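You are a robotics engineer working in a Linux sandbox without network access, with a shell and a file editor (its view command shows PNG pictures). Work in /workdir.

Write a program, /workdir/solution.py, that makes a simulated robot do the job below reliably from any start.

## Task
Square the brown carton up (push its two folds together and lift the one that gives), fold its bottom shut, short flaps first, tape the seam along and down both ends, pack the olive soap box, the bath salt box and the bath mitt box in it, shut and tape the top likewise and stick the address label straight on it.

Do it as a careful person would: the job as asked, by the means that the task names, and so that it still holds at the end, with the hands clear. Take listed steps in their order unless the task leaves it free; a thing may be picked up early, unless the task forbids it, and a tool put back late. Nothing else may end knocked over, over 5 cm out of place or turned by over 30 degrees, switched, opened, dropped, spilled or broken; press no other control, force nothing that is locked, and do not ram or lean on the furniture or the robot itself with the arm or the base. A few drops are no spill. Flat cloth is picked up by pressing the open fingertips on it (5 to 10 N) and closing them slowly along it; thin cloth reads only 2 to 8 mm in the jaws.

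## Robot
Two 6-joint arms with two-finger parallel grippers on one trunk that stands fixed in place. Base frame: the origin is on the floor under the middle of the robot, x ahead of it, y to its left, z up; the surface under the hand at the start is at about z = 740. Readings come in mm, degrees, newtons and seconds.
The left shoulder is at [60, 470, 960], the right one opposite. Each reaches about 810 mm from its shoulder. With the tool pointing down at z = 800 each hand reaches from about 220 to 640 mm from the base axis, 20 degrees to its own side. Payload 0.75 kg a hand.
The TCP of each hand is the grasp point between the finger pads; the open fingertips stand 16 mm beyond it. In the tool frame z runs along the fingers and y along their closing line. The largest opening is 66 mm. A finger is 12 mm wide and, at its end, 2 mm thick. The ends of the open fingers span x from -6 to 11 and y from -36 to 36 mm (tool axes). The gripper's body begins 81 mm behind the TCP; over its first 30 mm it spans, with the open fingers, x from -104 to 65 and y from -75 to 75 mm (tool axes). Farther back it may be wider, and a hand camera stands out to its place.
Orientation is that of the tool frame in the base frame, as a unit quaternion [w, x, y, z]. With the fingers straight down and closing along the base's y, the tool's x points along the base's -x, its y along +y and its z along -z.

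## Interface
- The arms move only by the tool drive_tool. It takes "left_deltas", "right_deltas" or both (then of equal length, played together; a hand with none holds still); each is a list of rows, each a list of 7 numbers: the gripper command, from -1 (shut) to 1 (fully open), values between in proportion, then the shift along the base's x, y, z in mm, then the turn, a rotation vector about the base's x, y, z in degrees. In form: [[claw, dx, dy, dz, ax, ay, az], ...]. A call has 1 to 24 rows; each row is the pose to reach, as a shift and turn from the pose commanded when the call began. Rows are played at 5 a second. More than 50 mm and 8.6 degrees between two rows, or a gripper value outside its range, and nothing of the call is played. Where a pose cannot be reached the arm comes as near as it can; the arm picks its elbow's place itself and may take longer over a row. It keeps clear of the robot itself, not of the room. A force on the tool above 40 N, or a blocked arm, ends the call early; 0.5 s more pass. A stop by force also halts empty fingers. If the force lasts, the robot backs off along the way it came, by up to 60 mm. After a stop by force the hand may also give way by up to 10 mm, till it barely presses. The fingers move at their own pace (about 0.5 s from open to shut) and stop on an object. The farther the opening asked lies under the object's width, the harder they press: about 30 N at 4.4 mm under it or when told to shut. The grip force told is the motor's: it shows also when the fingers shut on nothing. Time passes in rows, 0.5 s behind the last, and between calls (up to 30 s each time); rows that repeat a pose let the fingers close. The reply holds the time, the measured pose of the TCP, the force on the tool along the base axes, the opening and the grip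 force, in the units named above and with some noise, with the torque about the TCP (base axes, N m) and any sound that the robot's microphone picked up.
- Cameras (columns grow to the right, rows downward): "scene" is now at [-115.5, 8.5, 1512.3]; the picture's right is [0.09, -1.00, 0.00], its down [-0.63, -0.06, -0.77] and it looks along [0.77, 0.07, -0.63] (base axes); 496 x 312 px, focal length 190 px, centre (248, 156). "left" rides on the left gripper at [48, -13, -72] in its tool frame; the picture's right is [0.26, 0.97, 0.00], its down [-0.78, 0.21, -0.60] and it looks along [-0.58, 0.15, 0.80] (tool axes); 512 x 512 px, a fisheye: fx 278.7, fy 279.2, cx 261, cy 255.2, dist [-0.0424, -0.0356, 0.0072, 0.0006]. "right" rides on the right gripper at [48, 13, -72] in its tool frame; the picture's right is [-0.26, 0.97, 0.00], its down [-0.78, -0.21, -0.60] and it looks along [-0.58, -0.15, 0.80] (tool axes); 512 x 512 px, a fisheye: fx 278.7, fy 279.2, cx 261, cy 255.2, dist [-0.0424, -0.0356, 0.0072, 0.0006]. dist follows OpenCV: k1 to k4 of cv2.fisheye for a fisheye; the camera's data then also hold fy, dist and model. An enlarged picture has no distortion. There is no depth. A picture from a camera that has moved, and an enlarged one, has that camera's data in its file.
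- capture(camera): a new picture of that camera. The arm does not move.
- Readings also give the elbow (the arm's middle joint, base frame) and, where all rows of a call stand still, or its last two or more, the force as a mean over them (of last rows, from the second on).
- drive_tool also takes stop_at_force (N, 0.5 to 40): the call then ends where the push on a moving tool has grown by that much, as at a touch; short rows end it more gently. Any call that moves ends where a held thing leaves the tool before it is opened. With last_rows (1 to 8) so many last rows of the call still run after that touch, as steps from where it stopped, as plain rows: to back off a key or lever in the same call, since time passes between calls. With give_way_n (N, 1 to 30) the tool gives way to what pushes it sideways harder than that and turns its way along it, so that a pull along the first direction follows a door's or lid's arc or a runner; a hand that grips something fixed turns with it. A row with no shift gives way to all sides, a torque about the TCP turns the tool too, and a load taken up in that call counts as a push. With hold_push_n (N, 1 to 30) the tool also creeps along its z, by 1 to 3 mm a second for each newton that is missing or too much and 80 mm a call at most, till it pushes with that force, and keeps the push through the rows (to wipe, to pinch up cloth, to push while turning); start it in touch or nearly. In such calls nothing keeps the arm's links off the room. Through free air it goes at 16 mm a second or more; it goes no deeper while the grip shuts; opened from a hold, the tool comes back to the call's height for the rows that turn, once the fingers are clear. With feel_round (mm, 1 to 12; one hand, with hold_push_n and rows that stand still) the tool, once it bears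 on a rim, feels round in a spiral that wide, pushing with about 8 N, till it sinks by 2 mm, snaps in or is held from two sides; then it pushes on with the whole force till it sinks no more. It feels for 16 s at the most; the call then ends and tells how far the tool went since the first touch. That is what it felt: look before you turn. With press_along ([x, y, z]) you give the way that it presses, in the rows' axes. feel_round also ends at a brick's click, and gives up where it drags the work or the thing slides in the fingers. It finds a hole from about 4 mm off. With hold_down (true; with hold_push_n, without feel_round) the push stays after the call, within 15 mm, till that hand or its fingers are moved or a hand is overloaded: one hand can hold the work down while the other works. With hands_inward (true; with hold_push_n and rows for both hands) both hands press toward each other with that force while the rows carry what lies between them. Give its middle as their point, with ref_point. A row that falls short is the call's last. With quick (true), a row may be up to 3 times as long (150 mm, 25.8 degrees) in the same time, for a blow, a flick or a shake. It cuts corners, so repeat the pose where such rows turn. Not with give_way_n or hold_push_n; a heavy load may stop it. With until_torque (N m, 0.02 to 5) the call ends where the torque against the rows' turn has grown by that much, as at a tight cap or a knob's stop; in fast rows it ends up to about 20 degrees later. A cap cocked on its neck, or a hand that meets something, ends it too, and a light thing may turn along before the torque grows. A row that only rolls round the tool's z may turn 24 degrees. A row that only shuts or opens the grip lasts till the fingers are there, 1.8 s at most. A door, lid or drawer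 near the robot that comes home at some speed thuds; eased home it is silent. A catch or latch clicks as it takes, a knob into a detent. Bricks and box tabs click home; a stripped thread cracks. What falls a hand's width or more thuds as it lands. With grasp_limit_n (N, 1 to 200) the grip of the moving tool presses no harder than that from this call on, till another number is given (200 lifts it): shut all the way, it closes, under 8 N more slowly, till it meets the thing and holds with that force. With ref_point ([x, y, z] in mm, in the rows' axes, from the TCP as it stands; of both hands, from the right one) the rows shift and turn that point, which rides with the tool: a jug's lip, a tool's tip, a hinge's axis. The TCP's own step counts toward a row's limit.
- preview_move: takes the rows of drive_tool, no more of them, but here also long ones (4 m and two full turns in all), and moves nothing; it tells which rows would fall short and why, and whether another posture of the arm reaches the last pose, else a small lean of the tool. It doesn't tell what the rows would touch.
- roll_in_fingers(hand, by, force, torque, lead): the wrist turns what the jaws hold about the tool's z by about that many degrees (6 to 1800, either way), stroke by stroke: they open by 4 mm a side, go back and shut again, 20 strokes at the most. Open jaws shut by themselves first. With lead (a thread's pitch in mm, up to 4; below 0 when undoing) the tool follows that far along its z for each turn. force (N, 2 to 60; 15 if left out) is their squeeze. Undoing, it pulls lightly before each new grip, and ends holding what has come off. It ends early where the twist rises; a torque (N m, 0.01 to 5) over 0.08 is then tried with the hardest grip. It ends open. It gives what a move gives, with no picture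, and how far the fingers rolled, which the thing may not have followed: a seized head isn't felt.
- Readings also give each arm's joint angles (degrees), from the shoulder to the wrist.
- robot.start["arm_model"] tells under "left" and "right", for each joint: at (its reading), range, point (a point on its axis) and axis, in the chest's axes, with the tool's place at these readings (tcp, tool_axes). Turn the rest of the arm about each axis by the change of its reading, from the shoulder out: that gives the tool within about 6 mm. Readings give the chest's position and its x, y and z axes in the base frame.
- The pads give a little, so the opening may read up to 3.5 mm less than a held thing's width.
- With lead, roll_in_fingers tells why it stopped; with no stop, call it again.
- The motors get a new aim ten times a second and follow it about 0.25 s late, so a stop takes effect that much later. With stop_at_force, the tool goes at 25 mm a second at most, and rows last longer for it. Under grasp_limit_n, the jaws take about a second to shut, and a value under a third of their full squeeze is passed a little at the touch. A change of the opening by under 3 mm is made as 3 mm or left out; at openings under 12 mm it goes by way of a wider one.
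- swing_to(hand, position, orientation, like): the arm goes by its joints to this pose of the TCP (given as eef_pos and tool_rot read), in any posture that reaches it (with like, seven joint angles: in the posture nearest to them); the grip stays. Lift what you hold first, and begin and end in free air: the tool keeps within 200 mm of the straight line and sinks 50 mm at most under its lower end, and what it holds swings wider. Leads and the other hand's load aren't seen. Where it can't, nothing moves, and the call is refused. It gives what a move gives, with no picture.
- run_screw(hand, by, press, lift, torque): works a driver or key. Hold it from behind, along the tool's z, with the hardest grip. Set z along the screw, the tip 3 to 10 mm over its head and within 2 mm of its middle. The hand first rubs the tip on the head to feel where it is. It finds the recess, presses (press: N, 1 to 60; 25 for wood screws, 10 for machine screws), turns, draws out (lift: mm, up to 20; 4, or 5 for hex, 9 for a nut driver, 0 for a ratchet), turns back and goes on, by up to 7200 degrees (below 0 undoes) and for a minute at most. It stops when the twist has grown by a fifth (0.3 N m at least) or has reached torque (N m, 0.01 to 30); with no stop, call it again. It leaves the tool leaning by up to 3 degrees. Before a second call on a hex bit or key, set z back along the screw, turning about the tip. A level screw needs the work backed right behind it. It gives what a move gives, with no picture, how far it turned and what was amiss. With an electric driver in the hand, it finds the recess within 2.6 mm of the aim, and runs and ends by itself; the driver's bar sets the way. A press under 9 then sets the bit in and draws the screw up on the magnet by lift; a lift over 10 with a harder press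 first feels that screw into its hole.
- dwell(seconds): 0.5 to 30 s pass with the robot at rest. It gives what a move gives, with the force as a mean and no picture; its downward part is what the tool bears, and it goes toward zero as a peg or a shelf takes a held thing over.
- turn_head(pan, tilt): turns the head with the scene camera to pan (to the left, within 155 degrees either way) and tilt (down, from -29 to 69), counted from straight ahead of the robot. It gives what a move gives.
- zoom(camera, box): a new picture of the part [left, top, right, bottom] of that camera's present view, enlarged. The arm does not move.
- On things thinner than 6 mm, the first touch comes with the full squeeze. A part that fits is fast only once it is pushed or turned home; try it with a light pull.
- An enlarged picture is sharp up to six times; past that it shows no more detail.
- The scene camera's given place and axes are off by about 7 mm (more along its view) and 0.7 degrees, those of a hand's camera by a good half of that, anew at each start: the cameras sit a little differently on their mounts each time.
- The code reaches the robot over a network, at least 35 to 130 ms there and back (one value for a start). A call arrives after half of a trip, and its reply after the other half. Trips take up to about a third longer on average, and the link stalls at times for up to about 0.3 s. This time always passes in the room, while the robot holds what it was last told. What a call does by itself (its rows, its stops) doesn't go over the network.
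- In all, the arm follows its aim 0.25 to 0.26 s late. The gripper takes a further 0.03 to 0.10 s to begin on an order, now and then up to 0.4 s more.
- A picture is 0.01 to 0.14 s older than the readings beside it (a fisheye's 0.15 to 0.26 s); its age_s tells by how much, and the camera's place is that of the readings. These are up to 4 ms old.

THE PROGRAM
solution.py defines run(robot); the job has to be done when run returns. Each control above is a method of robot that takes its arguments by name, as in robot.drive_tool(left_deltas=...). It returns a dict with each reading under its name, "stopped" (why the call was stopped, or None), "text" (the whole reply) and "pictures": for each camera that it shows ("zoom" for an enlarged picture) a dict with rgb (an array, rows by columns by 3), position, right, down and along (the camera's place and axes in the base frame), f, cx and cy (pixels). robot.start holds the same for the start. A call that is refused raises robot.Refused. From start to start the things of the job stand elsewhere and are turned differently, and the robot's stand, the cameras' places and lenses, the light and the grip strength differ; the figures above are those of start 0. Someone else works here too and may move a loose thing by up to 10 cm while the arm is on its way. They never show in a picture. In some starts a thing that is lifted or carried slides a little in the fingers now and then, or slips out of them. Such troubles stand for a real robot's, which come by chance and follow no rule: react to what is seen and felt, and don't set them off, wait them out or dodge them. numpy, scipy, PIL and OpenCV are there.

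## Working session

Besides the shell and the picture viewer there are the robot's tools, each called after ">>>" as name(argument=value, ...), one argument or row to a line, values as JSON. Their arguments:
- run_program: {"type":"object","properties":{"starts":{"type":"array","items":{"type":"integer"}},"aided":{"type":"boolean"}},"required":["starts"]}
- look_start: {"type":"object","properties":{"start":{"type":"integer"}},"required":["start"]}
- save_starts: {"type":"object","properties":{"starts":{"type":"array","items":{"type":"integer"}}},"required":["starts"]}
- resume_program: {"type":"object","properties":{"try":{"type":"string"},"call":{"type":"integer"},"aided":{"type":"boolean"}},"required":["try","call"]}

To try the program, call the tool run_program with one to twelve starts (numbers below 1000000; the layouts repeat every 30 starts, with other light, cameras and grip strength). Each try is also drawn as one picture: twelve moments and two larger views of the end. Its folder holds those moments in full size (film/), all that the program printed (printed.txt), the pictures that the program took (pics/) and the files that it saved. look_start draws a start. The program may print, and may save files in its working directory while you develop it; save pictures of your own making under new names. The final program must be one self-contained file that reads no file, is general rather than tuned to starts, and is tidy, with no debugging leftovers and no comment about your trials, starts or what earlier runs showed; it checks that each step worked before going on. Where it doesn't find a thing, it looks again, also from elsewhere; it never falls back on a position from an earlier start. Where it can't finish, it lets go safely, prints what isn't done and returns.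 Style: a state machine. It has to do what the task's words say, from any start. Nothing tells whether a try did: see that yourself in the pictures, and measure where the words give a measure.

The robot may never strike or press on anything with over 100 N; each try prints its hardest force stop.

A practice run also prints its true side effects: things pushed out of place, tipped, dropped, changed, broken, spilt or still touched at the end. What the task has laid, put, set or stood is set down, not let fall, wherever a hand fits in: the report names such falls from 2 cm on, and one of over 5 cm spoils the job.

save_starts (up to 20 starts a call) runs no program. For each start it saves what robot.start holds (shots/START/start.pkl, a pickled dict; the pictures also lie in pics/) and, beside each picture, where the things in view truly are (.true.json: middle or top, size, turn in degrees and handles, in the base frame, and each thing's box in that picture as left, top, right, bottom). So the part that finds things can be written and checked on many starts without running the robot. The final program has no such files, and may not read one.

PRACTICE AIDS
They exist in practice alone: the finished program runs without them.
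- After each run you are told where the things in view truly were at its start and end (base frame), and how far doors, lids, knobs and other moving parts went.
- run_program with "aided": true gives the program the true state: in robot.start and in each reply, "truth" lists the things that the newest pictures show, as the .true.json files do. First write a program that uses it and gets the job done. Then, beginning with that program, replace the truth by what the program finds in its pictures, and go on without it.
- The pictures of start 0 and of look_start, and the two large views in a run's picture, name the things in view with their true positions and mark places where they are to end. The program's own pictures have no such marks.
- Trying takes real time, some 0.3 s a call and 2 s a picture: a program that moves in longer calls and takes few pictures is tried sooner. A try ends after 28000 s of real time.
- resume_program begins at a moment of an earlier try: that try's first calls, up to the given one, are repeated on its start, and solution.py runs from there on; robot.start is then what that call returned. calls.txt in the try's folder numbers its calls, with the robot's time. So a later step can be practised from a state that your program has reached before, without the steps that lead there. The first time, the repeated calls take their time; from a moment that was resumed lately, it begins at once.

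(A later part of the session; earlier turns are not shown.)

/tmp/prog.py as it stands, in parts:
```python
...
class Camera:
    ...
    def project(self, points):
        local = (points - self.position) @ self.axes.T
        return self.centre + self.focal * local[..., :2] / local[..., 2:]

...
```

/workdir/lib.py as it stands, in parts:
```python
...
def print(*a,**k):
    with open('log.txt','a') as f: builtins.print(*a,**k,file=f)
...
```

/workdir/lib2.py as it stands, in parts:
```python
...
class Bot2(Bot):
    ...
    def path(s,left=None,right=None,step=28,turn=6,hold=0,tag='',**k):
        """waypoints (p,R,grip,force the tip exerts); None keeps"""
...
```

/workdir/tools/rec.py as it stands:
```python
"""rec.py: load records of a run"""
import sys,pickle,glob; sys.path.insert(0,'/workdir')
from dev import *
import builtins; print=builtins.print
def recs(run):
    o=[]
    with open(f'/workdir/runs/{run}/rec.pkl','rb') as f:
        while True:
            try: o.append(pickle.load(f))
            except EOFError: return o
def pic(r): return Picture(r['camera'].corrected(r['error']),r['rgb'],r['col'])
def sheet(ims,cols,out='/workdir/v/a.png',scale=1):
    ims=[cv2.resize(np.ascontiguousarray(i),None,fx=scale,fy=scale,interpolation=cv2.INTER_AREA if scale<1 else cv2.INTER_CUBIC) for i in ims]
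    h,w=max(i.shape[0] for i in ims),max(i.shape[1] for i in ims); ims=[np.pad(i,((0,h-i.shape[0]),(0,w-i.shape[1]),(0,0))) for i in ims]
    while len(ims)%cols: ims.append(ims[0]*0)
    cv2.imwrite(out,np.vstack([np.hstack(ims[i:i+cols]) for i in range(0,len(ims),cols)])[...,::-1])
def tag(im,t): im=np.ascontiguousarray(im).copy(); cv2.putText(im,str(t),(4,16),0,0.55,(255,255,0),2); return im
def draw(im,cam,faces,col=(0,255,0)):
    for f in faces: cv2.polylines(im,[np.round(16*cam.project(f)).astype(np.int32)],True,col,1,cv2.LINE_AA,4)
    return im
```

>>> run_program(
  starts=[1,9,12,54,59,2,7,40],
  aided=true,
)

```text
start 1: the program ran to its end; ended at 982 s after 612 calls; force stops 1, the hardest at 40 N; side effects: none; picture: runs/080_start1/film.png
truly, at the start (base frame, mm): brown carton middle [513.0, 124.0, 742.0], turned -95.0 degrees; olive soap box middle [603.0, 348.0, 776.0], turned 19.0 degrees; brown carton inside top [472.0, 128.0, 813.0], turned -95.0 degrees; bath salt box middle [616.0, 435.0, 781.0], turned 19.0 degrees; bath mitt box middle [558.0, 497.0, 779.0], turned 19.0 degrees; address label middle [478.0, -431.0, 815.0], turned -99.0 degrees; brown carton back bottom flap middle [417.0, -7.0, 751.0], turned to 0.0 degrees (shut 90.0, open 0.0); brown carton front bottom flap middle [430.0, 132.0, 742.0], turned to 0.0 degrees (shut 90.0, open 0.0); brown carton back wall middle [500.0, -15.0, 751.0], turned to 178.0 degrees (shut 90.0, open 0.0); brown carton left bottom flap middle [437.0, 161.0, 748.0], turned to 0.0 degrees (shut 90.0, open 0.0); brown carton left wall middle [516.0, 154.0, 748.0], turned to 2.0 degrees (shut 90.0, open 0.0); brown carton back top flap middle [584.0, -23.0, 751.0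], turned to 0.0 degrees (shut 90.0, open 0.0); red tape gun middle [531.0, -242.0, 769.0], turned -1.0 degrees; brown carton front top flap middle [597.0, 116.0, 742.0], turned to 0.0 degrees (shut 90.0, open 0.0)
truly, at the end (base frame, mm): brown carton middle [385.0, -38.0, 790.0], turned 164.0 degrees; olive soap box middle [403.0, 28.0, 771.0], turned -105.0 degrees; brown carton inside top [405.0, 30.0, 748.0], turned 164.0 degrees; bath salt box middle [460.0, 5.0, 780.0], turned -106.0 degrees; address label middle [478.0, -431.0, 815.0], turned -99.0 degrees
truly, parts that move: brown carton back bottom flap turns from 90 (shut) to 0 (open) degrees: 0 at the start, -84 to 90.3 on the way, 90 at the end; brown carton front bottom flap turns from 90 (shut) to 0 (open) degrees: 0 at the start, -0.4 to 90.9 on the way, 90 at the end; brown carton back wall turns from 90 (shut) to 0 (open) degrees: 178 at the start, 45 to 178 on the way, 90.7 at the end; brown carton left bottom flap turns from 90 (shut) to 0 (open) degrees: 0 at the start, 0 to 121.7 on the way, 89.7 at the end; brown carton left wall turns from 90 (shut) to 0 (open) degrees: 2 at the start, 2 to 135 on the way, 89.3 at the end; brown carton back top flap turns from 90 (shut) to 0 (open) degrees: 0 at the start, -3.6 to 6.1 on the way, -1.5 at the end; brown carton front top flap turns from 90 (shut) to 0 (open) degrees: 0 at the start, -4.7 to 6.2 on the way, -0.3 at the end; brown carton left top flap turns from 90 (shut) to 0 (open) degrees: 0 at the start, -1 to 68.5 on the way, 38.5 at the end

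start 9: the program ran to its end; ended at 949 s after 591 calls; force stops 0; side effects: none; picture: runs/080_start9/film.png
truly, at the start (base frame, mm): olive soap box middle [493.0, 191.0, 776.0], turned -11.0 degrees; brown carton inside top [414.0, -46.0, 813.0], turned -72.0 degrees; bath salt box middle [547.0, 260.0, 781.0], turned -11.0 degrees; bath mitt box middle [527.0, 344.0, 779.0], turned -11.0 degrees; address label middle [462.0, -558.0, 815.0], turned -67.0 degrees; brown carton back bottom flap middle [417.0, -192.0, 751.0], turned to 0.0 degrees (shut 90.0, open 0.0); brown carton front bottom flap middle [374.0, -59.0, 742.0], turned to 0.0 degrees (shut 90.0, open 0.0); brown carton left bottom flap middle [369.0, -29.0, 748.0], turned to 0.0 degrees (shut 90.0, open 0.0); brown carton back wall middle [497.0, -166.0, 751.0], turned to 178.0 degrees (shut 90.0, open 0.0); brown carton left wall middle [445.0, -4.0, 748.0], turned to 2.0 degrees (shut 90.0, open 0.0); red tape gun middle [433.0, -336.0, 769.0], turned -14.0 degrees; brown carton back top flap middle [577.0, -141.0, 751.0], turned to 0.0 degrees (shut 90.0, open 0.0); brown carton left top flap middle [521.0, 20.0, 748.0], turned to 0.0 degrees (shut 90.0, open 0.0); brown carton front top flap middle [534.0, -8.0, 742.0], turned to 0.0 degrees (shut 90.0, open 0.0)
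truly, at the end (base frame, mm): brown carton middle [325.0, -52.0, 790.0], turned 151.0 degrees; olive soap box middle [349.0, 4.0, 771.0], turned -118.0 degrees; brown carton inside top [360.0, 11.0, 748.0], turned 151.0 degrees; bath salt box middle [404.0, -35.0, 780.0], turned -119.0 degrees; bath mitt box middle [305.0, 29.0, 778.0], turned -119.0 degrees; address label middle [357.0, -30.0, 840.0], turned -119.0 degrees; label feeder middle [497.0, -543.0, 777.0], turned -67.0 degrees
truly, parts that move: brown carton back bottom flap turns from 90 (shut) to 0 (open) degrees: 0 at the start, -82.4 to 90.4 on the way, 90 at the end; brown carton front bottom flap turns from 90 (shut) to 0 (open) degrees: 0 at the start, -0.1 to 90.5 on the way, 90 at the end; brown carton left bottom flap turns from 90 (shut) to 0 (open) degrees: 0 at the start, 0 to 121.2 on the way, 89.7 at the end; brown carton back wall turns from 90 (shut) to 0 (open) degrees: 178 at the start, 45 to 178 on the way, 90.1 at the end; brown carton left wall turns from 90 (shut) to 0 (open) degrees: 2 at the start, 2 to 135 on the way, 89.9 at the end; brown carton back top flap turns from 90 (shut) to 0 (open) degrees: 0 at the start, -1.8 to 90.3 on the way, 90.3 at the end; brown carton left top flap turns from 90 (shut) to 0 (open) degrees: 0 at the start, 0 to 107.6 on the way, 90 at the end; brown carton front top flap turns from 90 (shut) to 0 (open) degrees: 0 at the start, -3.5 to 90.8 on the way, 90.3 at the end

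start 12: the program ran to its end; ended at 1271 s after 729 calls; force stops 0; side effects: none; picture: runs/080_start12/film.png
truly, at the start (base frame, mm): brown carton middle [385.0, 28.0, 742.0], turned -84.0 degrees; olive soap box middle [571.0, 327.0, 776.0], turned 115.0 degrees; brown carton inside top [343.0, 24.0, 813.0], turned -84.0 degrees; bath salt box middle [484.0, 330.0, 781.0], turned 115.0 degrees; bath mitt box middle [428.0, 266.0, 779.0], turned 115.0 degrees; address label middle [405.0, -483.0, 815.0], turned -67.0 degrees; brown carton back bottom flap middle [317.0, -120.0, 751.0], turned to 0.0 degrees (shut 90.0, open 0.0); brown carton back wall middle [400.0, -111.0, 751.0], turned to 178.0 degrees (shut 90.0, open 0.0); brown carton front bottom flap middle [302.0, 19.0, 742.0], turned to 0.0 degrees (shut 90.0, open 0.0); brown carton left bottom flap middle [302.0, 49.0, 748.0], turned to 0.0 degrees (shut 90.0, open 0.0); brown carton left wall middle [382.0, 58.0, 748.0], turned to 2.0 degrees (shut 90.0, open 0.0); brown carton back top flap middle [484.0, -102.0, 751.0], turned to 0.0 degrees (shut 90.0, open 0.0); brown carton front top flap middle [468.0, 38.0, 742.0], turned to 0.0 degrees (shut 90.0, open 0.0); brown carton left top flap middle [461.0, 67.0, 748.0], turned to 0.0 degrees (shut 90.0, open 0.0); red tape gun middle [446.0, -283.0, 769.0], turned -7.0 degrees; gift board middle [492.0, 312.0, 744.0], turned 115.0 degrees
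truly, at the end (base frame, mm): brown carton middle [330.0, -46.0, 790.0], turned 152.0 degrees; olive soap box middle [361.0, 9.0, 771.0], turned 63.0 degrees; brown carton inside top [364.0, 17.0, 748.0], turned 152.0 degrees; bath salt box middle [417.0, -27.0, 780.0], turned 63.0 degrees; bath mitt box middle [316.0, 35.0, 778.0], turned 62.0 degrees; address label middle [405.0, -483.0, 815.0], turned -67.0 degrees; label feeder middle [440.0, -468.0, 777.0], turned -67.0 degrees
truly, parts that move: brown carton back bottom flap turns from 90 (shut) to 0 (open) degrees: 0 at the start, -89.1 to 90.3 on the way, 90 at the end; brown carton back wall turns from 90 (shut) to 0 (open) degrees: 178 at the start, 45 to 178 on the way, 90.6 at the end; brown carton front bottom flap turns from 90 (shut) to 0 (open) degrees: 0 at the start, -0.1 to 90.6 on the way, 90 at the end; brown carton left bottom flap turns from 90 (shut) to 0 (open) degrees: 0 at the start, 0 to 125.1 on the way, 89.7 at the end; brown carton left wall turns from 90 (shut) to 0 (open) degrees: 2 at the start, 2 to 135 on the way, 89.4 at the end; brown carton back top flap turns from 90 (shut) to 0 (open) degrees: 0 at the start, -1.5 to 90.3 on the way, 90.3 at the end; brown carton front top flap turns from 90 (shut) to 0 (open) degrees: 0 at the start, -4.2 to 90.8 on the way, 90.3 at the end; brown carton left top flap turns from 90 (shut) to 0 (open) degrees: 0 at the start, -2.5 to 109.5 on the way, 90 at the end

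start 54: the program ran to its end; ended at 478 s after 301 calls; force stops 0; side effects: none; picture: runs/080_start54/film.png
truly, at the start (base frame, mm): olive soap box middle [650.0, 460.0, 776.0], turned 102.0 degrees; brown carton inside top [473.0, 196.0, 813.0], turned -135.0 degrees; bath salt box middle [565.0, 483.0, 781.0], turned 102.0 degrees; bath mitt box middle [496.0, 433.0, 779.0], turned 102.0 degrees; address label middle [517.0, -326.0, 815.0], turned -109.0 degrees; brown carton back wall middle [405.0, 67.0, 751.0], turned to 178.0 degrees (shut 90.0, open 0.0); brown carton back top flap middle [464.0, 8.0, 751.0], turned to 0.0 degrees (shut 90.0, open 0.0); brown carton back bottom flap middle [345.0, 126.0, 751.0], turned to 0.0 degrees (shut 90.0, open 0.0); red tape gun middle [494.0, -141.0, 769.0], turned 7.0 degrees; gift board middle [569.0, 463.0, 744.0], turned 102.0 degrees; brown carton front top flap middle [563.0, 107.0, 742.0], turned to 0.0 degrees (shut 90.0, open 0.0); brown carton front bottom flap middle [444.0, 225.0, 742.0], turned to 0.0 degrees (shut 90.0, open 0.0); brown carton left bottom flap middle [467.0, 244.0, 748.0], turned to 0.0 degrees (shut 90.0, open 0.0); brown carton left wall middle [524.0, 188.0, 748.0], turned to 2.0 degrees (shut 90.0, open 0.0); brown carton left top flap middle [581.0, 131.0, 748.0], turned to 0.0 degrees (shut 90.0, open 0.0); label feeder middle [553.0, -338.0, 777.0], turned -109.0 degrees
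truly, at the end (base frame, mm): brown carton middle [342.0, -7.0, 859.0], turned -21.0 degrees; olive soap box middle [650.0, 460.0, 776.0], turned 102.0 degrees; brown carton inside top [367.0, 60.0, 901.0], turned -21.0 degrees; bath salt box middle [565.0, 483.0, 781.0], turned 102.0 degrees; bath mitt box middle [496.0, 433.0, 779.0], turned 102.0 degrees; address label middle [517.0, -326.0, 815.0], turned -109.0 degrees
truly, parts that move: brown carton back wall turns from 90 (shut) to 0 (open) degrees: 178 at the start, 45 to 178 on the way, 93.2 at the end; brown carton back top flap turns from 90 (shut) to 0 (open) degrees: 0 at the start, -0.2 to 3.5 on the way, 1 at the end; brown carton back bottom flap turns from 90 (shut) to 0 (open) degrees: 0 at the start, -75.6 to 0.6 on the way, -36 at the end; brown carton front top flap turns from 90 (shut) to 0 (open) degrees: 0 at the start, -2.7 to 1.3 on the way, 1.3 at the end; brown carton front bottom flap turns from 90 (shut) to 0 (open) degrees: 0 at the start, -1.4 to 1.6 on the way, -1.4 at the end; brown carton left bottom flap turns from 90 (shut) to 0 (open) degrees: 0 at the start, 0 to 132.2 on the way, 72.5 at the end; brown carton left wall turns from 90 (shut) to 0 (open) degrees: 2 at the start, 2 to 135 on the way, 86.8 at the end; brown carton left top flap turns from 90 (shut) to 0 (open) degrees: 0 at the start, 0 to 0.1 on the way, 0.1 at the end

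start 59: the program ran to its end; ended at 1433 s after 800 calls; force stops 1, the hardest at 40 N; side effects: none; picture: runs/080_start59/film.png
truly, at the start (base frame, mm): brown carton middle [415.0, 122.0, 742.0], turned -91.0 degrees; olive soap box middle [494.0, 328.0, 776.0], turned 69.0 degrees; brown carton inside top [373.0, 123.0, 813.0], turned -91.0 degrees; bath salt box middle [435.0, 394.0, 781.0], turned 69.0 degrees; bath mitt box middle [350.0, 389.0, 779.0], turned 69.0 degrees; address label middle [449.0, -388.0, 815.0], turned -80.0 degrees; brown carton back bottom flap middle [328.0, -16.0, 751.0], turned to 0.0 degrees (shut 90.0, open 0.0); brown carton back wall middle [412.0, -18.0, 751.0], turned to 178.0 degrees (shut 90.0, open 0.0); brown carton front bottom flap middle [332.0, 124.0, 742.0], turned to 0.0 degrees (shut 90.0, open 0.0); brown carton left bottom flap middle [336.0, 154.0, 748.0], turned to 0.0 degrees (shut 90.0, open 0.0); brown carton back top flap middle [496.0, -20.0, 751.0], turned to 0.0 degrees (shut 90.0, open 0.0); brown carton left wall middle [416.0, 152.0, 748.0], turned to 2.0 degrees (shut 90.0, open 0.0); brown carton front top flap middle [499.0, 120.0, 742.0], turned to 0.0 degrees (shut 90.0, open 0.0); brown carton left top flap middle [496.0, 150.0, 748.0], turned to 0.0 degrees (shut 90.0, open 0.0); red tape gun middle [427.0, -205.0, 769.0], turned 12.0 degrees; gift board middle [428.0, 375.0, 744.0], turned 69.0 degrees
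truly, at the end (base frame, mm): brown carton middle [323.0, -41.0, 790.0], turned 151.0 degrees; olive soap box middle [349.0, 17.0, 771.0], turned -118.0 degrees; brown carton inside top [358.0, 22.0, 748.0], turned 151.0 degrees; bath salt box middle [405.0, -19.0, 780.0], turned -117.0 degrees; bath mitt box middle [308.0, 42.0, 778.0], turned -119.0 degrees; address label middle [449.0, -388.0, 815.0], turned -80.0 degrees
truly, parts that move: brown carton back bottom flap turns from 90 (shut) to 0 (open) degrees: 0 at the start, -85.2 to 90.3 on the way, 90 at the end; brown carton back wall turns from 90 (shut) to 0 (open) degrees: 178 at the start, 45 to 178 on the way, 91.7 at the end; brown carton front bottom flap turns from 90 (shut) to 0 (open) degrees: 0 at the start, -0.6 to 90.7 on the way, 90 at the end; brown carton left bottom flap turns from 90 (shut) to 0 (open) degrees: 0 at the start, 0 to 133 on the way, 89.7 at the end; brown carton back top flap turns from 90 (shut) to 0 (open) degrees: 0 at the start, -1.5 to 90.4 on the way, 52.6 at the end; brown carton left wall turns from 90 (shut) to 0 (open) degrees: 2 at the start, 2 to 135 on the way, 88.3 at the end; brown carton front top flap turns from 90 (shut) to 0 (open) degrees: 0 at the start, -0.8 to 90.7 on the way, 47.1 at the end; brown carton left top flap turns from 90 (shut) to 0 (open) degrees: 0 at the start, -1.5 to 108.1 on the way, 87.8 at the end

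start 2: the program ran to its end; ended at 194 s after 151 calls; force stops 0; side effects: none; picture: runs/080_start2/film.png
truly, at the start (base frame, mm): olive soap box middle [475.0, 310.0, 776.0], turned 98.0 degrees; brown carton inside top [437.0, 89.0, 813.0], turned -108.0 degrees; bath salt box middle [393.0, 339.0, 781.0], turned 98.0 degrees; bath mitt box middle [320.0, 294.0, 779.0], turned 98.0 degrees; address label middle [467.0, -453.0, 815.0], turned -77.0 degrees; brown carton back bottom flap middle [355.0, -32.0, 751.0], turned to 0.0 degrees (shut 90.0, open 0.0); brown carton back wall middle [435.0, -57.0, 751.0], turned to 178.0 degrees (shut 90.0, open 0.0); gift board middle [395.0, 320.0, 744.0], turned 98.0 degrees; brown carton front bottom flap middle [398.0, 102.0, 742.0], turned to 0.0 degrees (shut 90.0, open 0.0); brown carton back top flap middle [515.0, -82.0, 751.0], turned to 0.0 degrees (shut 90.0, open 0.0); brown carton left bottom flap middle [411.0, 129.0, 748.0], turned to 0.0 degrees (shut 90.0, open 0.0); brown carton left wall middle [487.0, 105.0, 748.0], turned to 2.0 degrees (shut 90.0, open 0.0); brown carton front top flap middle [557.0, 51.0, 742.0], turned to 0.0 degrees (shut 90.0, open 0.0); brown carton left top flap middle [563.0, 81.0, 748.0], turned to 0.0 degrees (shut 90.0, open 0.0); red tape gun middle [479.0, -286.0, 769.0], turned -3.0 degrees; carton leaflet middle [779.0, -36.0, 873.0], turned -96.0 degrees
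truly, at the end (base frame, mm): brown carton middle [448.0, 72.0, 742.0], turned -86.0 degrees; olive soap box middle [475.0, 310.0, 776.0], turned 98.0 degrees; brown carton inside top [406.0, 69.0, 813.0], turned -86.0 degrees; bath salt box middle [400.0, 350.0, 781.0], turned 101.0 degrees; bath mitt box middle [327.0, 331.0, 779.0], turned 110.0 degrees; address label middle [467.0, -453.0, 815.0], turned -77.0 degrees
truly, parts that move: brown carton back bottom flap turns from 90 (shut) to 0 (open) degrees: 0 at the start, -83.3 to 28.8 on the way, 5.5 at the end; brown carton back wall turns from 90 (shut) to 0 (open) degrees: 178 at the start, 84.1 to 178 on the way, 133.3 at the end; brown carton front bottom flap turns from 90 (shut) to 0 (open) degrees: 0 at the start, -0.1 to 0.1 on the way, 0.1 at the end; brown carton back top flap turns from 90 (shut) to 0 (open) degrees: 0 at the start, 0 to 0 on the way, 0 at the end; brown carton left bottom flap turns from 90 (shut) to 0 (open) degrees: 0 at the start, -0.3 to 0 on the way, -0.3 at the end; brown carton left wall turns from 90 (shut) to 0 (open) degrees: 2 at the start, 2 to 95.9 on the way, 46.7 at the end; brown carton front top flap turns from 90 (shut) to 0 (open) degrees: 0 at the start, 0 to 1.3 on the way, 1.3 at the end; brown carton left top flap turns from 90 (shut) to 0 (open) degrees: 0 at the start, -0.1 to 0 on the way, -0.1 at the end

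start 7: the program ran to its end; ended at 1084 s after 669 calls; force stops 0; side effects: parcel label is still touched; picture: runs/080_start7/film.png
truly, at the start (base frame, mm): brown carton middle [480.0, 144.0, 742.0], turned -90.0 degrees; olive soap box middle [377.0, 542.0, 776.0], turned -126.0 degrees; brown carton inside top [438.0, 144.0, 813.0], turned -90.0 degrees; bath salt box middle [416.0, 464.0, 781.0], turned -126.0 degrees; bath mitt box middle [499.0, 446.0, 779.0], turned -126.0 degrees; address label middle [435.0, -373.0, 815.0], turned -91.0 degrees; brown carton back bottom flap middle [395.0, 5.0, 751.0], turned to 0.0 degrees (shut 90.0, open 0.0); brown carton front bottom flap middle [396.0, 145.0, 742.0], turned to 0.0 degrees (shut 90.0, open 0.0); brown carton left bottom flap middle [400.0, 175.0, 748.0], turned to 0.0 degrees (shut 90.0, open 0.0); brown carton back wall middle [479.0, 4.0, 751.0], turned to 178.0 degrees (shut 90.0, open 0.0); brown carton left wall middle [480.0, 174.0, 748.0], turned to 2.0 degrees (shut 90.0, open 0.0); gift board middle [428.0, 480.0, 744.0], turned -126.0 degrees; brown carton back top flap middle [563.0, 4.0, 751.0], turned to 0.0 degrees (shut 90.0, open 0.0); red tape gun middle [497.0, -172.0, 769.0], turned -4.0 degrees; brown carton front top flap middle [564.0, 144.0, 742.0], turned to 0.0 degrees (shut 90.0, open 0.0); brown carton left top flap middle [560.0, 174.0, 748.0], turned to 0.0 degrees (shut 90.0, open 0.0)
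truly, at the end (base frame, mm): brown carton middle [330.0, -45.0, 790.0], turned 151.0 degrees; olive soap box middle [356.0, 6.0, 771.0], turned 63.0 degrees; brown carton inside top [364.0, 18.0, 748.0], turned 151.0 degrees; bath salt box middle [411.0, -30.0, 780.0], turned 62.0 degrees; bath mitt box middle [314.0, 32.0, 778.0], turned 62.0 degrees; address label middle [369.0, -371.0, 915.0], turned -93.0 degrees; label feeder middle [473.0, -374.0, 777.0], turned -91.0 degrees; red tape gun middle [520.0, -185.0, 769.0], turned -5.0 degrees; brown carton front top flap middle [347.0, -14.0, 838.0], turned to 90.3 degrees (shut 90.0, open 0.0); brown carton left top flap middle [422.0, -14.0, 834.0], turned to 90.0 degrees (shut 90.0, open 0.0); brown carton left wall middle [453.0, -31.0, 790.0], turned to 89.7 degrees (shut 90.0, open 0.0); brown carton front bottom flap middle [347.0, -14.0, 742.0], turned to 90.0 degrees (shut 90.0, open 0.0); brown carton left bottom flap middle [422.0, -14.0, 745.0], turned to 89.7 degrees (shut 90.0, open 0.0); gift board middle [428.0, 480.0, 744.0], turned -126.0 degrees; brown carton right top flap middle [306.0, 50.0, 834.0], turned to 90.0 degrees (shut 90.0, open 0.0); brown carton back top flap middle [381.0, 50.0, 838.0], turned to 90.3 degrees (shut 90.0, open 0.0)
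truly, parts that move: brown carton back bottom flap turns from 90 (shut) to 0 (open) degrees: 0 at the start, -72.1 to 90.3 on the way, 90 at the end; brown carton front bottom flap turns from 90 (shut) to 0 (open) degrees: 0 at the start, -3.1 to 90.7 on the way, 90 at the end; brown carton left bottom flap turns from 90 (shut) to 0 (open) degrees: 0 at the start, 0 to 132.7 on the way, 89.7 at the end; brown carton back wall turns from 90 (shut) to 0 (open) degrees: 178 at the start, 45 to 178 on the way, 90.3 at the end; brown carton left wall turns from 90 (shut) to 0 (open) degrees: 2 at the start, 2 to 135 on the way, 89.7 at the end; brown carton back top flap turns from 90 (shut) to 0 (open) degrees: 0 at the start, -2.4 to 90.3 on the way, 90.3 at the end; brown carton front top flap turns from 90 (shut) to 0 (open) degrees: 0 at the start, -12.4 to 90.7 on the way, 90.3 at the end; brown carton left top flap turns from 90 (shut) to 0 (open) degrees: 0 at the start, -1.5 to 108.5 on the way, 90 at the end

start 40: the program ran to its end; ended at 681 s after 415 calls; force stops 0; side effects: parcel back bottom is still touched; picture: runs/080_start40/film.png
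truly, at the start (base frame, mm): brown carton middle [433.0, 193.0, 742.0], turned -76.0 degrees; olive soap box middle [400.0, 567.0, 776.0], turned -103.0 degrees; brown carton inside top [392.0, 183.0, 813.0], turned -76.0 degrees; bath salt box middle [467.0, 511.0, 781.0], turned -103.0 degrees; bath mitt box middle [551.0, 527.0, 779.0], turned -103.0 degrees; address label middle [432.0, -325.0, 815.0], turned -81.0 degrees; brown carton back bottom flap middle [385.0, 37.0, 751.0], turned to 0.0 degrees (shut 90.0, open 0.0); brown carton front bottom flap middle [352.0, 173.0, 742.0], turned to 0.0 degrees (shut 90.0, open 0.0); brown carton left bottom flap middle [348.0, 203.0, 748.0], turned to 0.0 degrees (shut 90.0, open 0.0); brown carton back wall middle [467.0, 57.0, 751.0], turned to 178.0 degrees (shut 90.0, open 0.0); gift board middle [471.0, 530.0, 744.0], turned -103.0 degrees; brown carton left wall middle [426.0, 222.0, 748.0], turned to 2.0 degrees (shut 90.0, open 0.0); red tape gun middle [425.0, -163.0, 769.0], turned -2.0 degrees; brown carton back top flap middle [548.0, 77.0, 751.0], turned to 0.0 degrees (shut 90.0, open 0.0); brown carton left top flap middle [504.0, 241.0, 748.0], turned to 0.0 degrees (shut 90.0, open 0.0); label feeder middle [470.0, -319.0, 777.0], turned -81.0 degrees
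truly, at the end (base frame, mm): brown carton middle [355.0, -71.0, 857.0], turned -23.0 degrees; olive soap box middle [400.0, 567.0, 776.0], turned -103.0 degrees; brown carton inside top [383.0, -6.0, 900.0], turned -23.0 degrees; bath salt box middle [467.0, 511.0, 781.0], turned -103.0 degrees; bath mitt box middle [551.0, 527.0, 779.0], turned -103.0 degrees; address label middle [432.0, -326.0, 815.0], turned -81.0 degrees; brown carton back bottom flap middle [397.0, 28.0, 906.0], turned to 90.4 degrees (shut 90.0, open 0.0); brown carton left bottom flap middle [323.0, 21.0, 902.0], turned to 90.0 degrees (shut 90.0, open 0.0); brown carton front bottom flap middle [369.0, -39.0, 906.0], turned to 90.3 degrees (shut 90.0, open 0.0); brown carton back wall middle [412.0, 61.0, 859.0], turned to 90.0 degrees (shut 90.0, open 0.0); brown carton right bottom flap middle [444.0, -32.0, 902.0], turned to 90.0 degrees (shut 90.0, open 0.0); brown carton left wall middle [290.0, 35.0, 858.0], turned to 90.0 degrees (shut 90.0, open 0.0); brown carton right wall middle [477.0, -45.0, 858.0], turned to 90.0 degrees (shut 90.0, open 0.0); brown carton back top flap middle [413.0, 64.0, 775.0], turned to -3.7 degrees (shut 90.0, open 0.0); brown carton left top flap middle [291.0, 36.0, 778.0], turned to 1.3 degrees (shut 90.0, open 0.0); brown carton front top flap middle [359.0, -63.0, 775.0], turned to 12.8 degrees (shut 90.0, open 0.0)
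truly, parts that move: brown carton back bottom flap turns from 90 (shut) to 0 (open) degrees: 0 at the start, -93.8 to 90.4 on the way, 90.4 at the end; brown carton front bottom flap turns from 90 (shut) to 0 (open) degrees: 0 at the start, -0.1 to 90.8 on the way, 90.3 at the end; brown carton left bottom flap turns from 90 (shut) to 0 (open) degrees: 0 at the start, 0 to 122.2 on the way, 90 at the end; brown carton back wall turns from 90 (shut) to 0 (open) degrees: 178 at the start, 45 to 178 on the way, 90 at the end; brown carton left wall turns from 90 (shut) to 0 (open) degrees: 2 at the start, 2 to 135 on the way, 90 at the end; brown carton back top flap turns from 90 (shut) to 0 (open) degrees: 0 at the start, -4.1 to 7.6 on the way, -3.7 at the end; brown carton left top flap turns from 90 (shut) to 0 (open) degrees: 0 at the start, -0.1 to 1.7 on the way, 1.3 at the end; brown carton front top flap turns from 90 (shut) to 0 (open) degrees: 0 at the start, -5.4 to 14.8 on the way, 12.8 at the end
```

```bash
cd /workdir; for s in 1 9 12 54 59 2 7 40; do echo "--- $s"; grep -nE '^(!!|\[)' runs/080_start$s/log.txt | grep -v "rip\|snap\|thud" | cut -c1-170 | head -14; done
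```

```text
--- 1
93:!! return gun: the tape does not hold the flaps
143:!! place carton: the carton is not where it was
146:!! review packing: the carton is not to be seen
200:[560] drive L p(327,37,838) e[-1.9 -2.   5.7] F(-1,2,0) w0.0 R p(449,-30,871) e[-2.9  4.9 34.2] F(-4,-3,2) w0.0 stopped in row 12 (right hand): the force on the tool 
214:!! fold near flap: the long flap is caught on a short one
217:!! review flaps: the carton is not to be seen
220:!! review flaps: the carton is not to be seen
--- 9
--- 12
68:!! take gun: the tape gun has turned in the jaws
196:!! tape first end: the roller has not come onto the flaps
254:!! tape first end: the roller has not come onto the flaps
302:!! Not done: tape the top, stick the label on
--- 54
56:!! hand over: a short flap has sprung back
62:!! fold short flaps: the carton is not to be seen
68:!! fold short flaps: the carton is not to be seen
90:!! Not done: fold the bottom shut, tape the bottom, pack the olive soap box, pack the bath salt box, pack the bath mitt box, fold the top shut, tape the top, stick the
--- 59
33:[162] drive L p(343,75,758) e[7.6 7.1 1.3] F(0,1,1) w0.0 R p(459,-130,837) e[  33.4 -185.1   -4.8] F(0,1,0) w0.0 stopped in row 22 (right hand): the arm was blocked (h
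34:!! square: a move was stopped (stopped in row 22 (right hand): the arm was blocked (hand on something outside); the commanded pose is now the measured one)
47:[204] drive L p(401,63,957) e[ -4.3 -10.2  11.1] F(3,-1,0) w26.3 stopped in row 1 (left hand): the force on the tool passed its limit at 40 N (the readings are from af
72:!! fold near flap: the long flap has not come down
240:!! return gun: the tape does not hold the flaps
275:!! return gun: the tape does not hold the flaps
309:!! return gun: the tape does not hold the flaps
343:!! return gun: the tape does not hold the flaps
--- 2
27:!! make room: the work is out of the left arm's reach
33:!! make room: the work is out of the left arm's reach
39:!! make room: the work is out of the left arm's reach
45:!! make room: the work is out of the left arm's reach
52:!! Not done: square the carton up, fold the bottom shut, tape the bottom, pack the olive soap box, pack the bath salt box, pack the bath mitt box, fold the top shut, t
--- 7
55:!! fold near flap: the long flap is caught on a short one
112:!! return gun: the tape does not hold the flaps
263:!! lay label: a move was stopped (it found no way there; nothing moved)
265:!! recover: a move was stopped (it found no way there; nothing moved)
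267:!! recover: a move was stopped (it found no way there; nothing moved)
269:!! recover: a move was stopped (it found no way there; nothing moved)
--- 40
100:!! return gun: the tape does not hold the flaps
113:!! fold far flap: a long flap is not folded
126:!! fold far flap: a long flap is not folded
132:!! place carton: the flap is not between the fingers
138:!! place carton: the flap is not between the fingers
157:!! hand over: a short flap has sprung back
```

```bash
cd /workdir; sed -n '40,94p' runs/080_start1/log.txt | grep -v "^\[.*rip\|glimpse" | cut -c1-150
```

```text
== fold_short_flaps @186
  look[189] mid(398,-22,859) u-28 uz=0 vz=-90 th=90 B(0,0,-39,0) T(0,0,0,0)  ERR(7,1,0) yaw1 th0 {(1, -1): 9}
  short 4.003386270174781 2.0763445971616115
  glim[193] mid(397,-22,859) u-27 uz=0 vz=-90 th=86 B(0,110,-39,110) T(0,0,0,0)  ERR(2,1,0) yaw1 th-2 {(3, -1): -10}
== hand_over @193
  folded[196] mid(396,-21,859) u-27 uz=0 vz=-90 th=87 B(0,112,-39,109) T(-4,0,6,0)
  glim[198] mid(397,-20,859) u-27 uz=0 vz=-90 th=82 B(0,110,-39,68) T(0,0,0,0)  ERR(0,1,0) yaw-0 th-5 
  over[201] mid(396,-21,859) u-27 uz=-0 vz=-90 th=87 B(0,112,-39,107) T(-5,0,6,0)
  held[204] mid(397,-24,859) u-27 uz=-0 vz=-90 th=89 B(0,96,-39,107) T(-1,0,4,0)
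  glim[205] mid(400,-22,859) u-28 uz=0 vz=-90 th=86 B(0,93,-39,104) T(0,0,0,0)  ERR(4,2,0) yaw-1 th-2 
== fold_near_flap @205
  edge [-0.7  0.7  0. ]
  half [ 0.7  0.1 -0. ]
  near 3.520841610985599
  glim[218] mid(398,-25,859) u-26 uz=0 vz=-90 th=88 B(88,90,-39,90) T(0,0,0,0)  ERR(3,2,0) yaw1 th-1 
== fold_far_flap @218
  shut[225] mid(395,-28,859) u-27 uz=0 vz=-90 th=89 B(90,90,90,90) T(2,0,0,0)
  look[231] mid(398,-25,859) u-26 uz=0 vz=-90 th=88 B(51,90,54,90) T(0,0,0,0)  err(3,2,0) yaw1 tilt90
== take_gun @231
  tape gun[233] (539,-239) -1 None
  tape gun[239] (540,-239) -2 err(9,3) -0
  roller[245] u,w,z (-56,-2,25) lean 5 rips 0 true-believed in gun axes(-3,-3,1) tilt 92 w21.6
  pivot -1
== hold_flaps @246
  look[251] mid(397,-25,859) u-26 uz=0 vz=-90 th=88 B(51,90,54,90) T(0,0,0,0)  ERR(3,1,0) yaw1 th-1 
  glim[253] mid(397,-26,859) u-26 uz=0 vz=-90 th=88 B(90,90,90,90) T(0,0,0,0)  ERR(2,2,0) yaw1 th-1 
== tape_first_end @253
  miss [-1.4 -3.   2.8]
  miss [ 1.2 -0.4  1.2]
  sunk -4.3599927881025575
  roller[263] u,w,z (82,-7,17) lean -8 rips 6 true-believed in gun axes(2,-4,-2) tilt 94 w21.6
== tape_seam @263
  roller[272] u,w,z (208,-8,14) lean -9 rips 10 true-believed in gun axes(3,-6,-2) tilt 92 w21.9
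  glim[275] mid(394,-27,859) u-31 uz=0 vz=-90 th=77 B(90,90,90,90) T(0,0,0,0)  ERR(-10,6,0) yaw-5 th-12 
== tape_last_end @275
  roller[285] u,w,z (193,3,-33) lean 72 rips 11 true-believed in gun axes(-1,-12,3) tilt 93 w23.7
== cut_tape @285
[286] drive R p(277,51,1134) e[ -7.    6.2 -33. ] F(0,4,-8) w21.9 heard: snap
== return_gun @288
  look[300] mid(404,-30,859) u-25 uz=0 vz=-90 th=84 B(72,90,93,90) T(0,0,0,0)  err(-7,7,0) yaw0 tilt90
!! return gun: the tape does not hold the flaps
== recover @300
```

```bash
cd /workdir; for s in 1 9 12 59 7 40; do echo "--- $s"; grep -E '^(== (take_gun|tape_|cut|check_tape)|\[|  (miss|sunk|pivot|tape \[)|!!)' runs/080_start$s/log.txt | sed -E 's/^== (take_gun) @([0-9]+)/\n@\2/; s/^== tape_first_end.*/F:/; s/^== tape_seam.*/S:/; s/^== tape_last.*/L:/; s/^== cut.*/C:/; s/^== check.*//; s/^  tape \[.*/T/; s/^!! (.{0,12}).*/!!\1/; s/^  miss (.*)/m\1/; s/^  sunk (-?[0-9]+).*/s\1/; s/^  pivot /p/' | awk '/^\[/{r=gsub(/rip/,"");s=gsub(/snap/,""); printf "%s%s ", (r?r "r":""), (s?"SNAP":""); next} /^$/{next} /^@/{printf "\n%s ",$0; next} {gsub(/ +/," "); printf "%s ",$0}'; echo; done
```

```text
--- 1

@231 p-1 F: 1r 1r m[-1.4 -3. 2.8] m[ 1.2 -0.4 1.2] 1r s-4 3r S: 2r 2r L: 1r C: SNAP !!return gun:  
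@303 p-1 F: 1r 1r m[ 2.4 -2.4 -0.7] 1r s-4 2r S: 2r 1r L: 1r 1r C: SNAP T !!place carton !!review packi  !!fold near fl !!review flaps !!review flaps 
--- 9

@243 p-1 F: 1r 1r m[ 0.5 -2.2 1.2] 1r s-2 2r S: 3r 1r L: 1r 1r C: SNAP T 
@481 p0 F: 1r 2rSNAP 1r m[ 4.3 -3.7 4.5] m[-0.2 -0.5 0.2] 1r s-4 2r S: 3r 1r L: 1r 1rSNAP 1r C: SNAP T 
--- 12

@228 p10 !!take gun: th 
@256 p-1 F: 1r 1r m[3.7 0. 4.9] m[-1. -1.9 -2.6] 1r s-3 2r S: 3r 1r L: 1r 1r C: SNAP T 
@489 p-2 F: 1r 2rSNAP 1r m[ 2.5 -0.3 5.6] m[-1.1 1.1 -0.6] s16 !!tape first e SNAP 
@533 p-2 F: 1r 2rSNAP 1r m[ 3.4 -1.3 5.2] m[-0.4 0.3 -1.2] 1r s-4 2r S: 3r 2r L: 1r 1rSNAP 1r C: SNAP T 
@596 p-2 F: 1r 2rSNAP 1r m[ 3.1 -3.4 5.1] m[-0.5 0.3 0.1] 1r s15 !!tape first e SNAP 
@641 p-2 F: 1r 2rSNAP 1r m[ 3.7 -2.2 4.7] m[-2.3 2.6 -0.6] 1r s-3 2r S: 3r 1r L: 1r 1rSNAP 1r C: SNAP T 
@704 p-2 !!Not done: ta 
--- 59
 !!square: a mo  !!fold near fl 
@308 p-1 F: 1r 1r m[ 0.3 -3.4 -1.3] 1r s-2 3r S: 3r 1r L: 1r C: SNAP T 
@536 p1 F: 1r 2rSNAP 1r m[ 4.7 -2. 5.4] m[-3.3 2.1 -1. ] s-4 S: SNAP L: 1r 1rSNAP 1r C: SNAP !!return gun:  
@604 p0 F: 1r 2rSNAP 1r m[ 4.6 -1.5 4.7] m[-0.6 1.6 -2. ] s-4 S: SNAP L: 1r 1rSNAP 1r C: SNAP !!return gun:  
@669 p1 F: 1r 2rSNAP 1r m[ 2.2 -1.2 5.2] m[-0.2 1.1 1.9] s-4 S: SNAP L: 1r 1r C: SNAP !!return gun:  
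@737 p0 F: 1r 2rSNAP 1r m[0.8 0.1 5.6] m[1.4 0. 0.9] s-5 S: SNAP L: 2rSNAP 1r C: SNAP !!return gun:  
--- 7
!!fold near fl 
@268 p-2 F: 1r 1r m[-0.8 -1.2 2.2] 1r s-2 3r S: 3r 1r L: 1r C: SNAP !!return gun:  
@335 p-2 F: 1r 1r 1r m[ 0.9 -3.4 -1.3] s-2 3r S: 3r 1r L: 1r C: SNAP T 
@570 p-1 F: 1r 2rSNAP 1r m[ 2.9 -2.9 5.9] m[-0.8 1.7 0.8] 1r s-4 2r S: 3r 1r L: 2rSNAP C: SNAP T !!lay label: a !!recover: a m !!recover: a m !!recover: a m 
--- 40

@259 p-1 F: 1r 1r m[-0.1 -0.2 3.5] s-3 2rSNAP S: 3r 1r L: 1r C: SNAP !!return gun:  !!fold far fla !!fold far fla !!place carton !!place carton !!hand over: a 
```

```bash
cd /workdir; cat > /tmp/l.py <<'EOF'
import sys; sys.path.insert(0,'/workdir/tools')
from rec import *
def at(run,call,kinds=None): return [r for r in recs(run) if r['call']==call and (not kinds or r['kind'] in kinds)][-1]
ims=[]
for s in (1,7,40,12,59):
    R=recs(f'080_start{s}')
    for i,r in enumerate(R):
        if r['kind']=='carton' and len(r['flaps'])==2 and R[i-1]['kind']=='held gun':
            f=r['found']; a=[round(f.flaps[k]) for k in r['flaps']]
            t=R[i+1]['found'] if R[i+1]['kind']=='tape' else None
            if t is not True: ims.append(tag(r['rgb'][20:300,90:410],f"{s}@{r['call']} {a} {t}"))
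print(len(ims)); sheet(ims[:8],4,scale=1)
EOF
python3 /tmp/l.py; grep -h "  tape \[" runs/080_start12/log.txt
```

```text
  tape [65, 68, 65, 65, 66, 68, 68, 64, 65, 65, 65, 63, 64, 43, 39, 40]
  tape [66, 67, 66, 65, 64, 64, 62, 65, 62, 62, 62, 61, 58, 11, 10, 7]
  tape [66, 65, 66, 65, 66, 65, 65, 63, 63, 62, 61, 61, 58, 12, 14, 11]Traceback (most recent call last):
  File "/tmp/l.py", line 10, in <module>
    t=R[i+1]['found'] if R[i+1]['kind']=='tape' else None
                         ~^^^^^
IndexError: list index out of range
```

View /workdir/v/a.png

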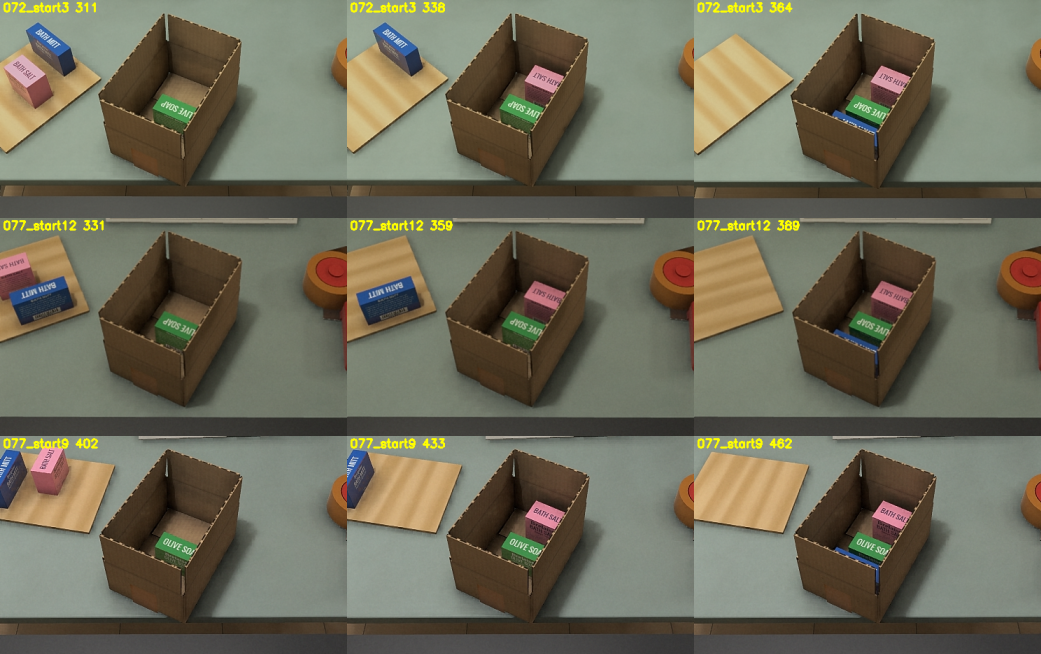

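```bash
cd /workdir; sed -i "s/if R\[i+1\]\['kind'\]=='tape'/if i+1<len(R) and R[i+1]['kind']=='tape'/" /tmp/l.py; python3 /tmp/l.py
```

```text
14
```

View /workdir/v/a.png

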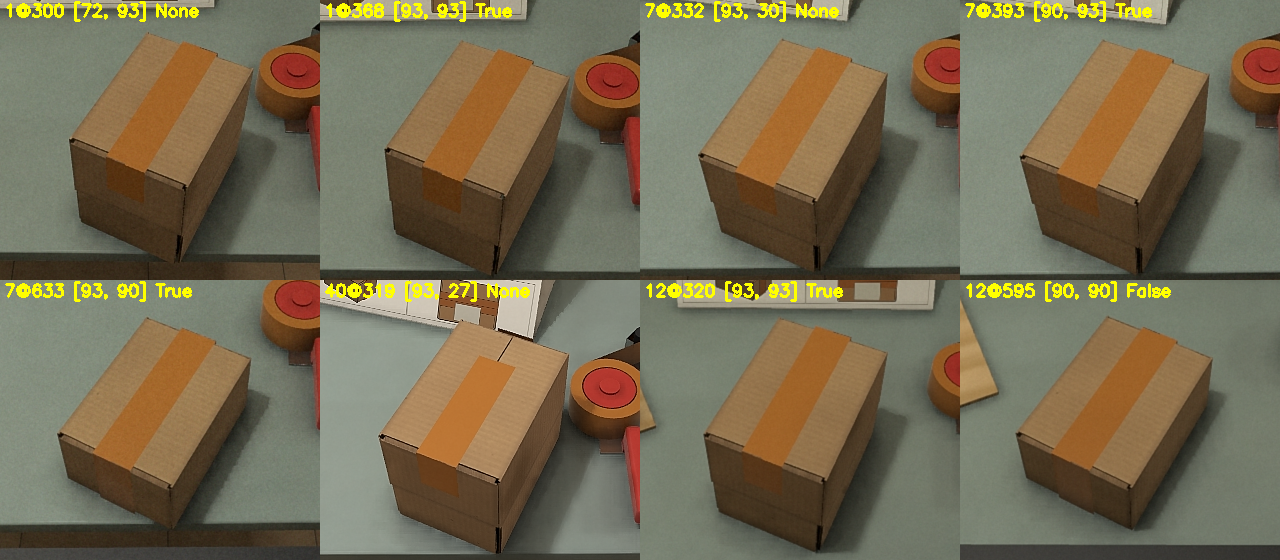

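```bash
cd /workdir; grep "  tape \[" runs/080_start*/log.txt | sed 's/runs.080_//; s/.log.txt: *tape//; s/,//g'; cat > /tmp/l.py <<'EOF'
import sys; sys.path.insert(0,'/workdir/tools')
from rec import *
ims=[]
for s in (9,12,7):
    for r in recs(f'080_start{s}'):
        if r['kind']=='tape' and len(ims)<6 and r['call']<660:
            p=pic(r); c=p.camera.project(r['args'][1][-2]).astype(int); im=r['rgb'][c[1]-45:c[1]+60,c[0]-70:c[0]+70]
            ims.append(tag(cv2.resize(np.uint8(np.clip(im*2.0,0,255)),None,fx=2.4,fy=2.4),f"{s}@{r['call']}"))
sheet(ims,3,scale=1)
EOF
python3 /tmp/l.py
```

```text
start1 [65 64 65 69 65 65 64 63 64 67 64 63 68 70 68 78]
start12 [65 68 65 65 66 68 68 64 65 65 65 63 64 43 39 40]
start12 [66 67 66 65 64 64 62 65 62 62 62 61 58 11 10 7]
start12 [66 65 66 65 66 65 65 63 63 62 61 61 58 12 14 11]
start59 [64 60 63 61 61 63 63 65 63 62 64 63 60 38 37 35]
start7 [64 65 63 64 64 64 65 61 64 59 62 62 58 51 52 52]
start7 [64 65 62 64 64 64 62 63 61 61 57 57 57 19 18 18]
start9 [64 62 63 64 64 64 65 66 64 64 63 64 63 66 61 57]
start9 [65 64 64 63 63 61 61 64 59 58 59 56 57 18 18 16]
```

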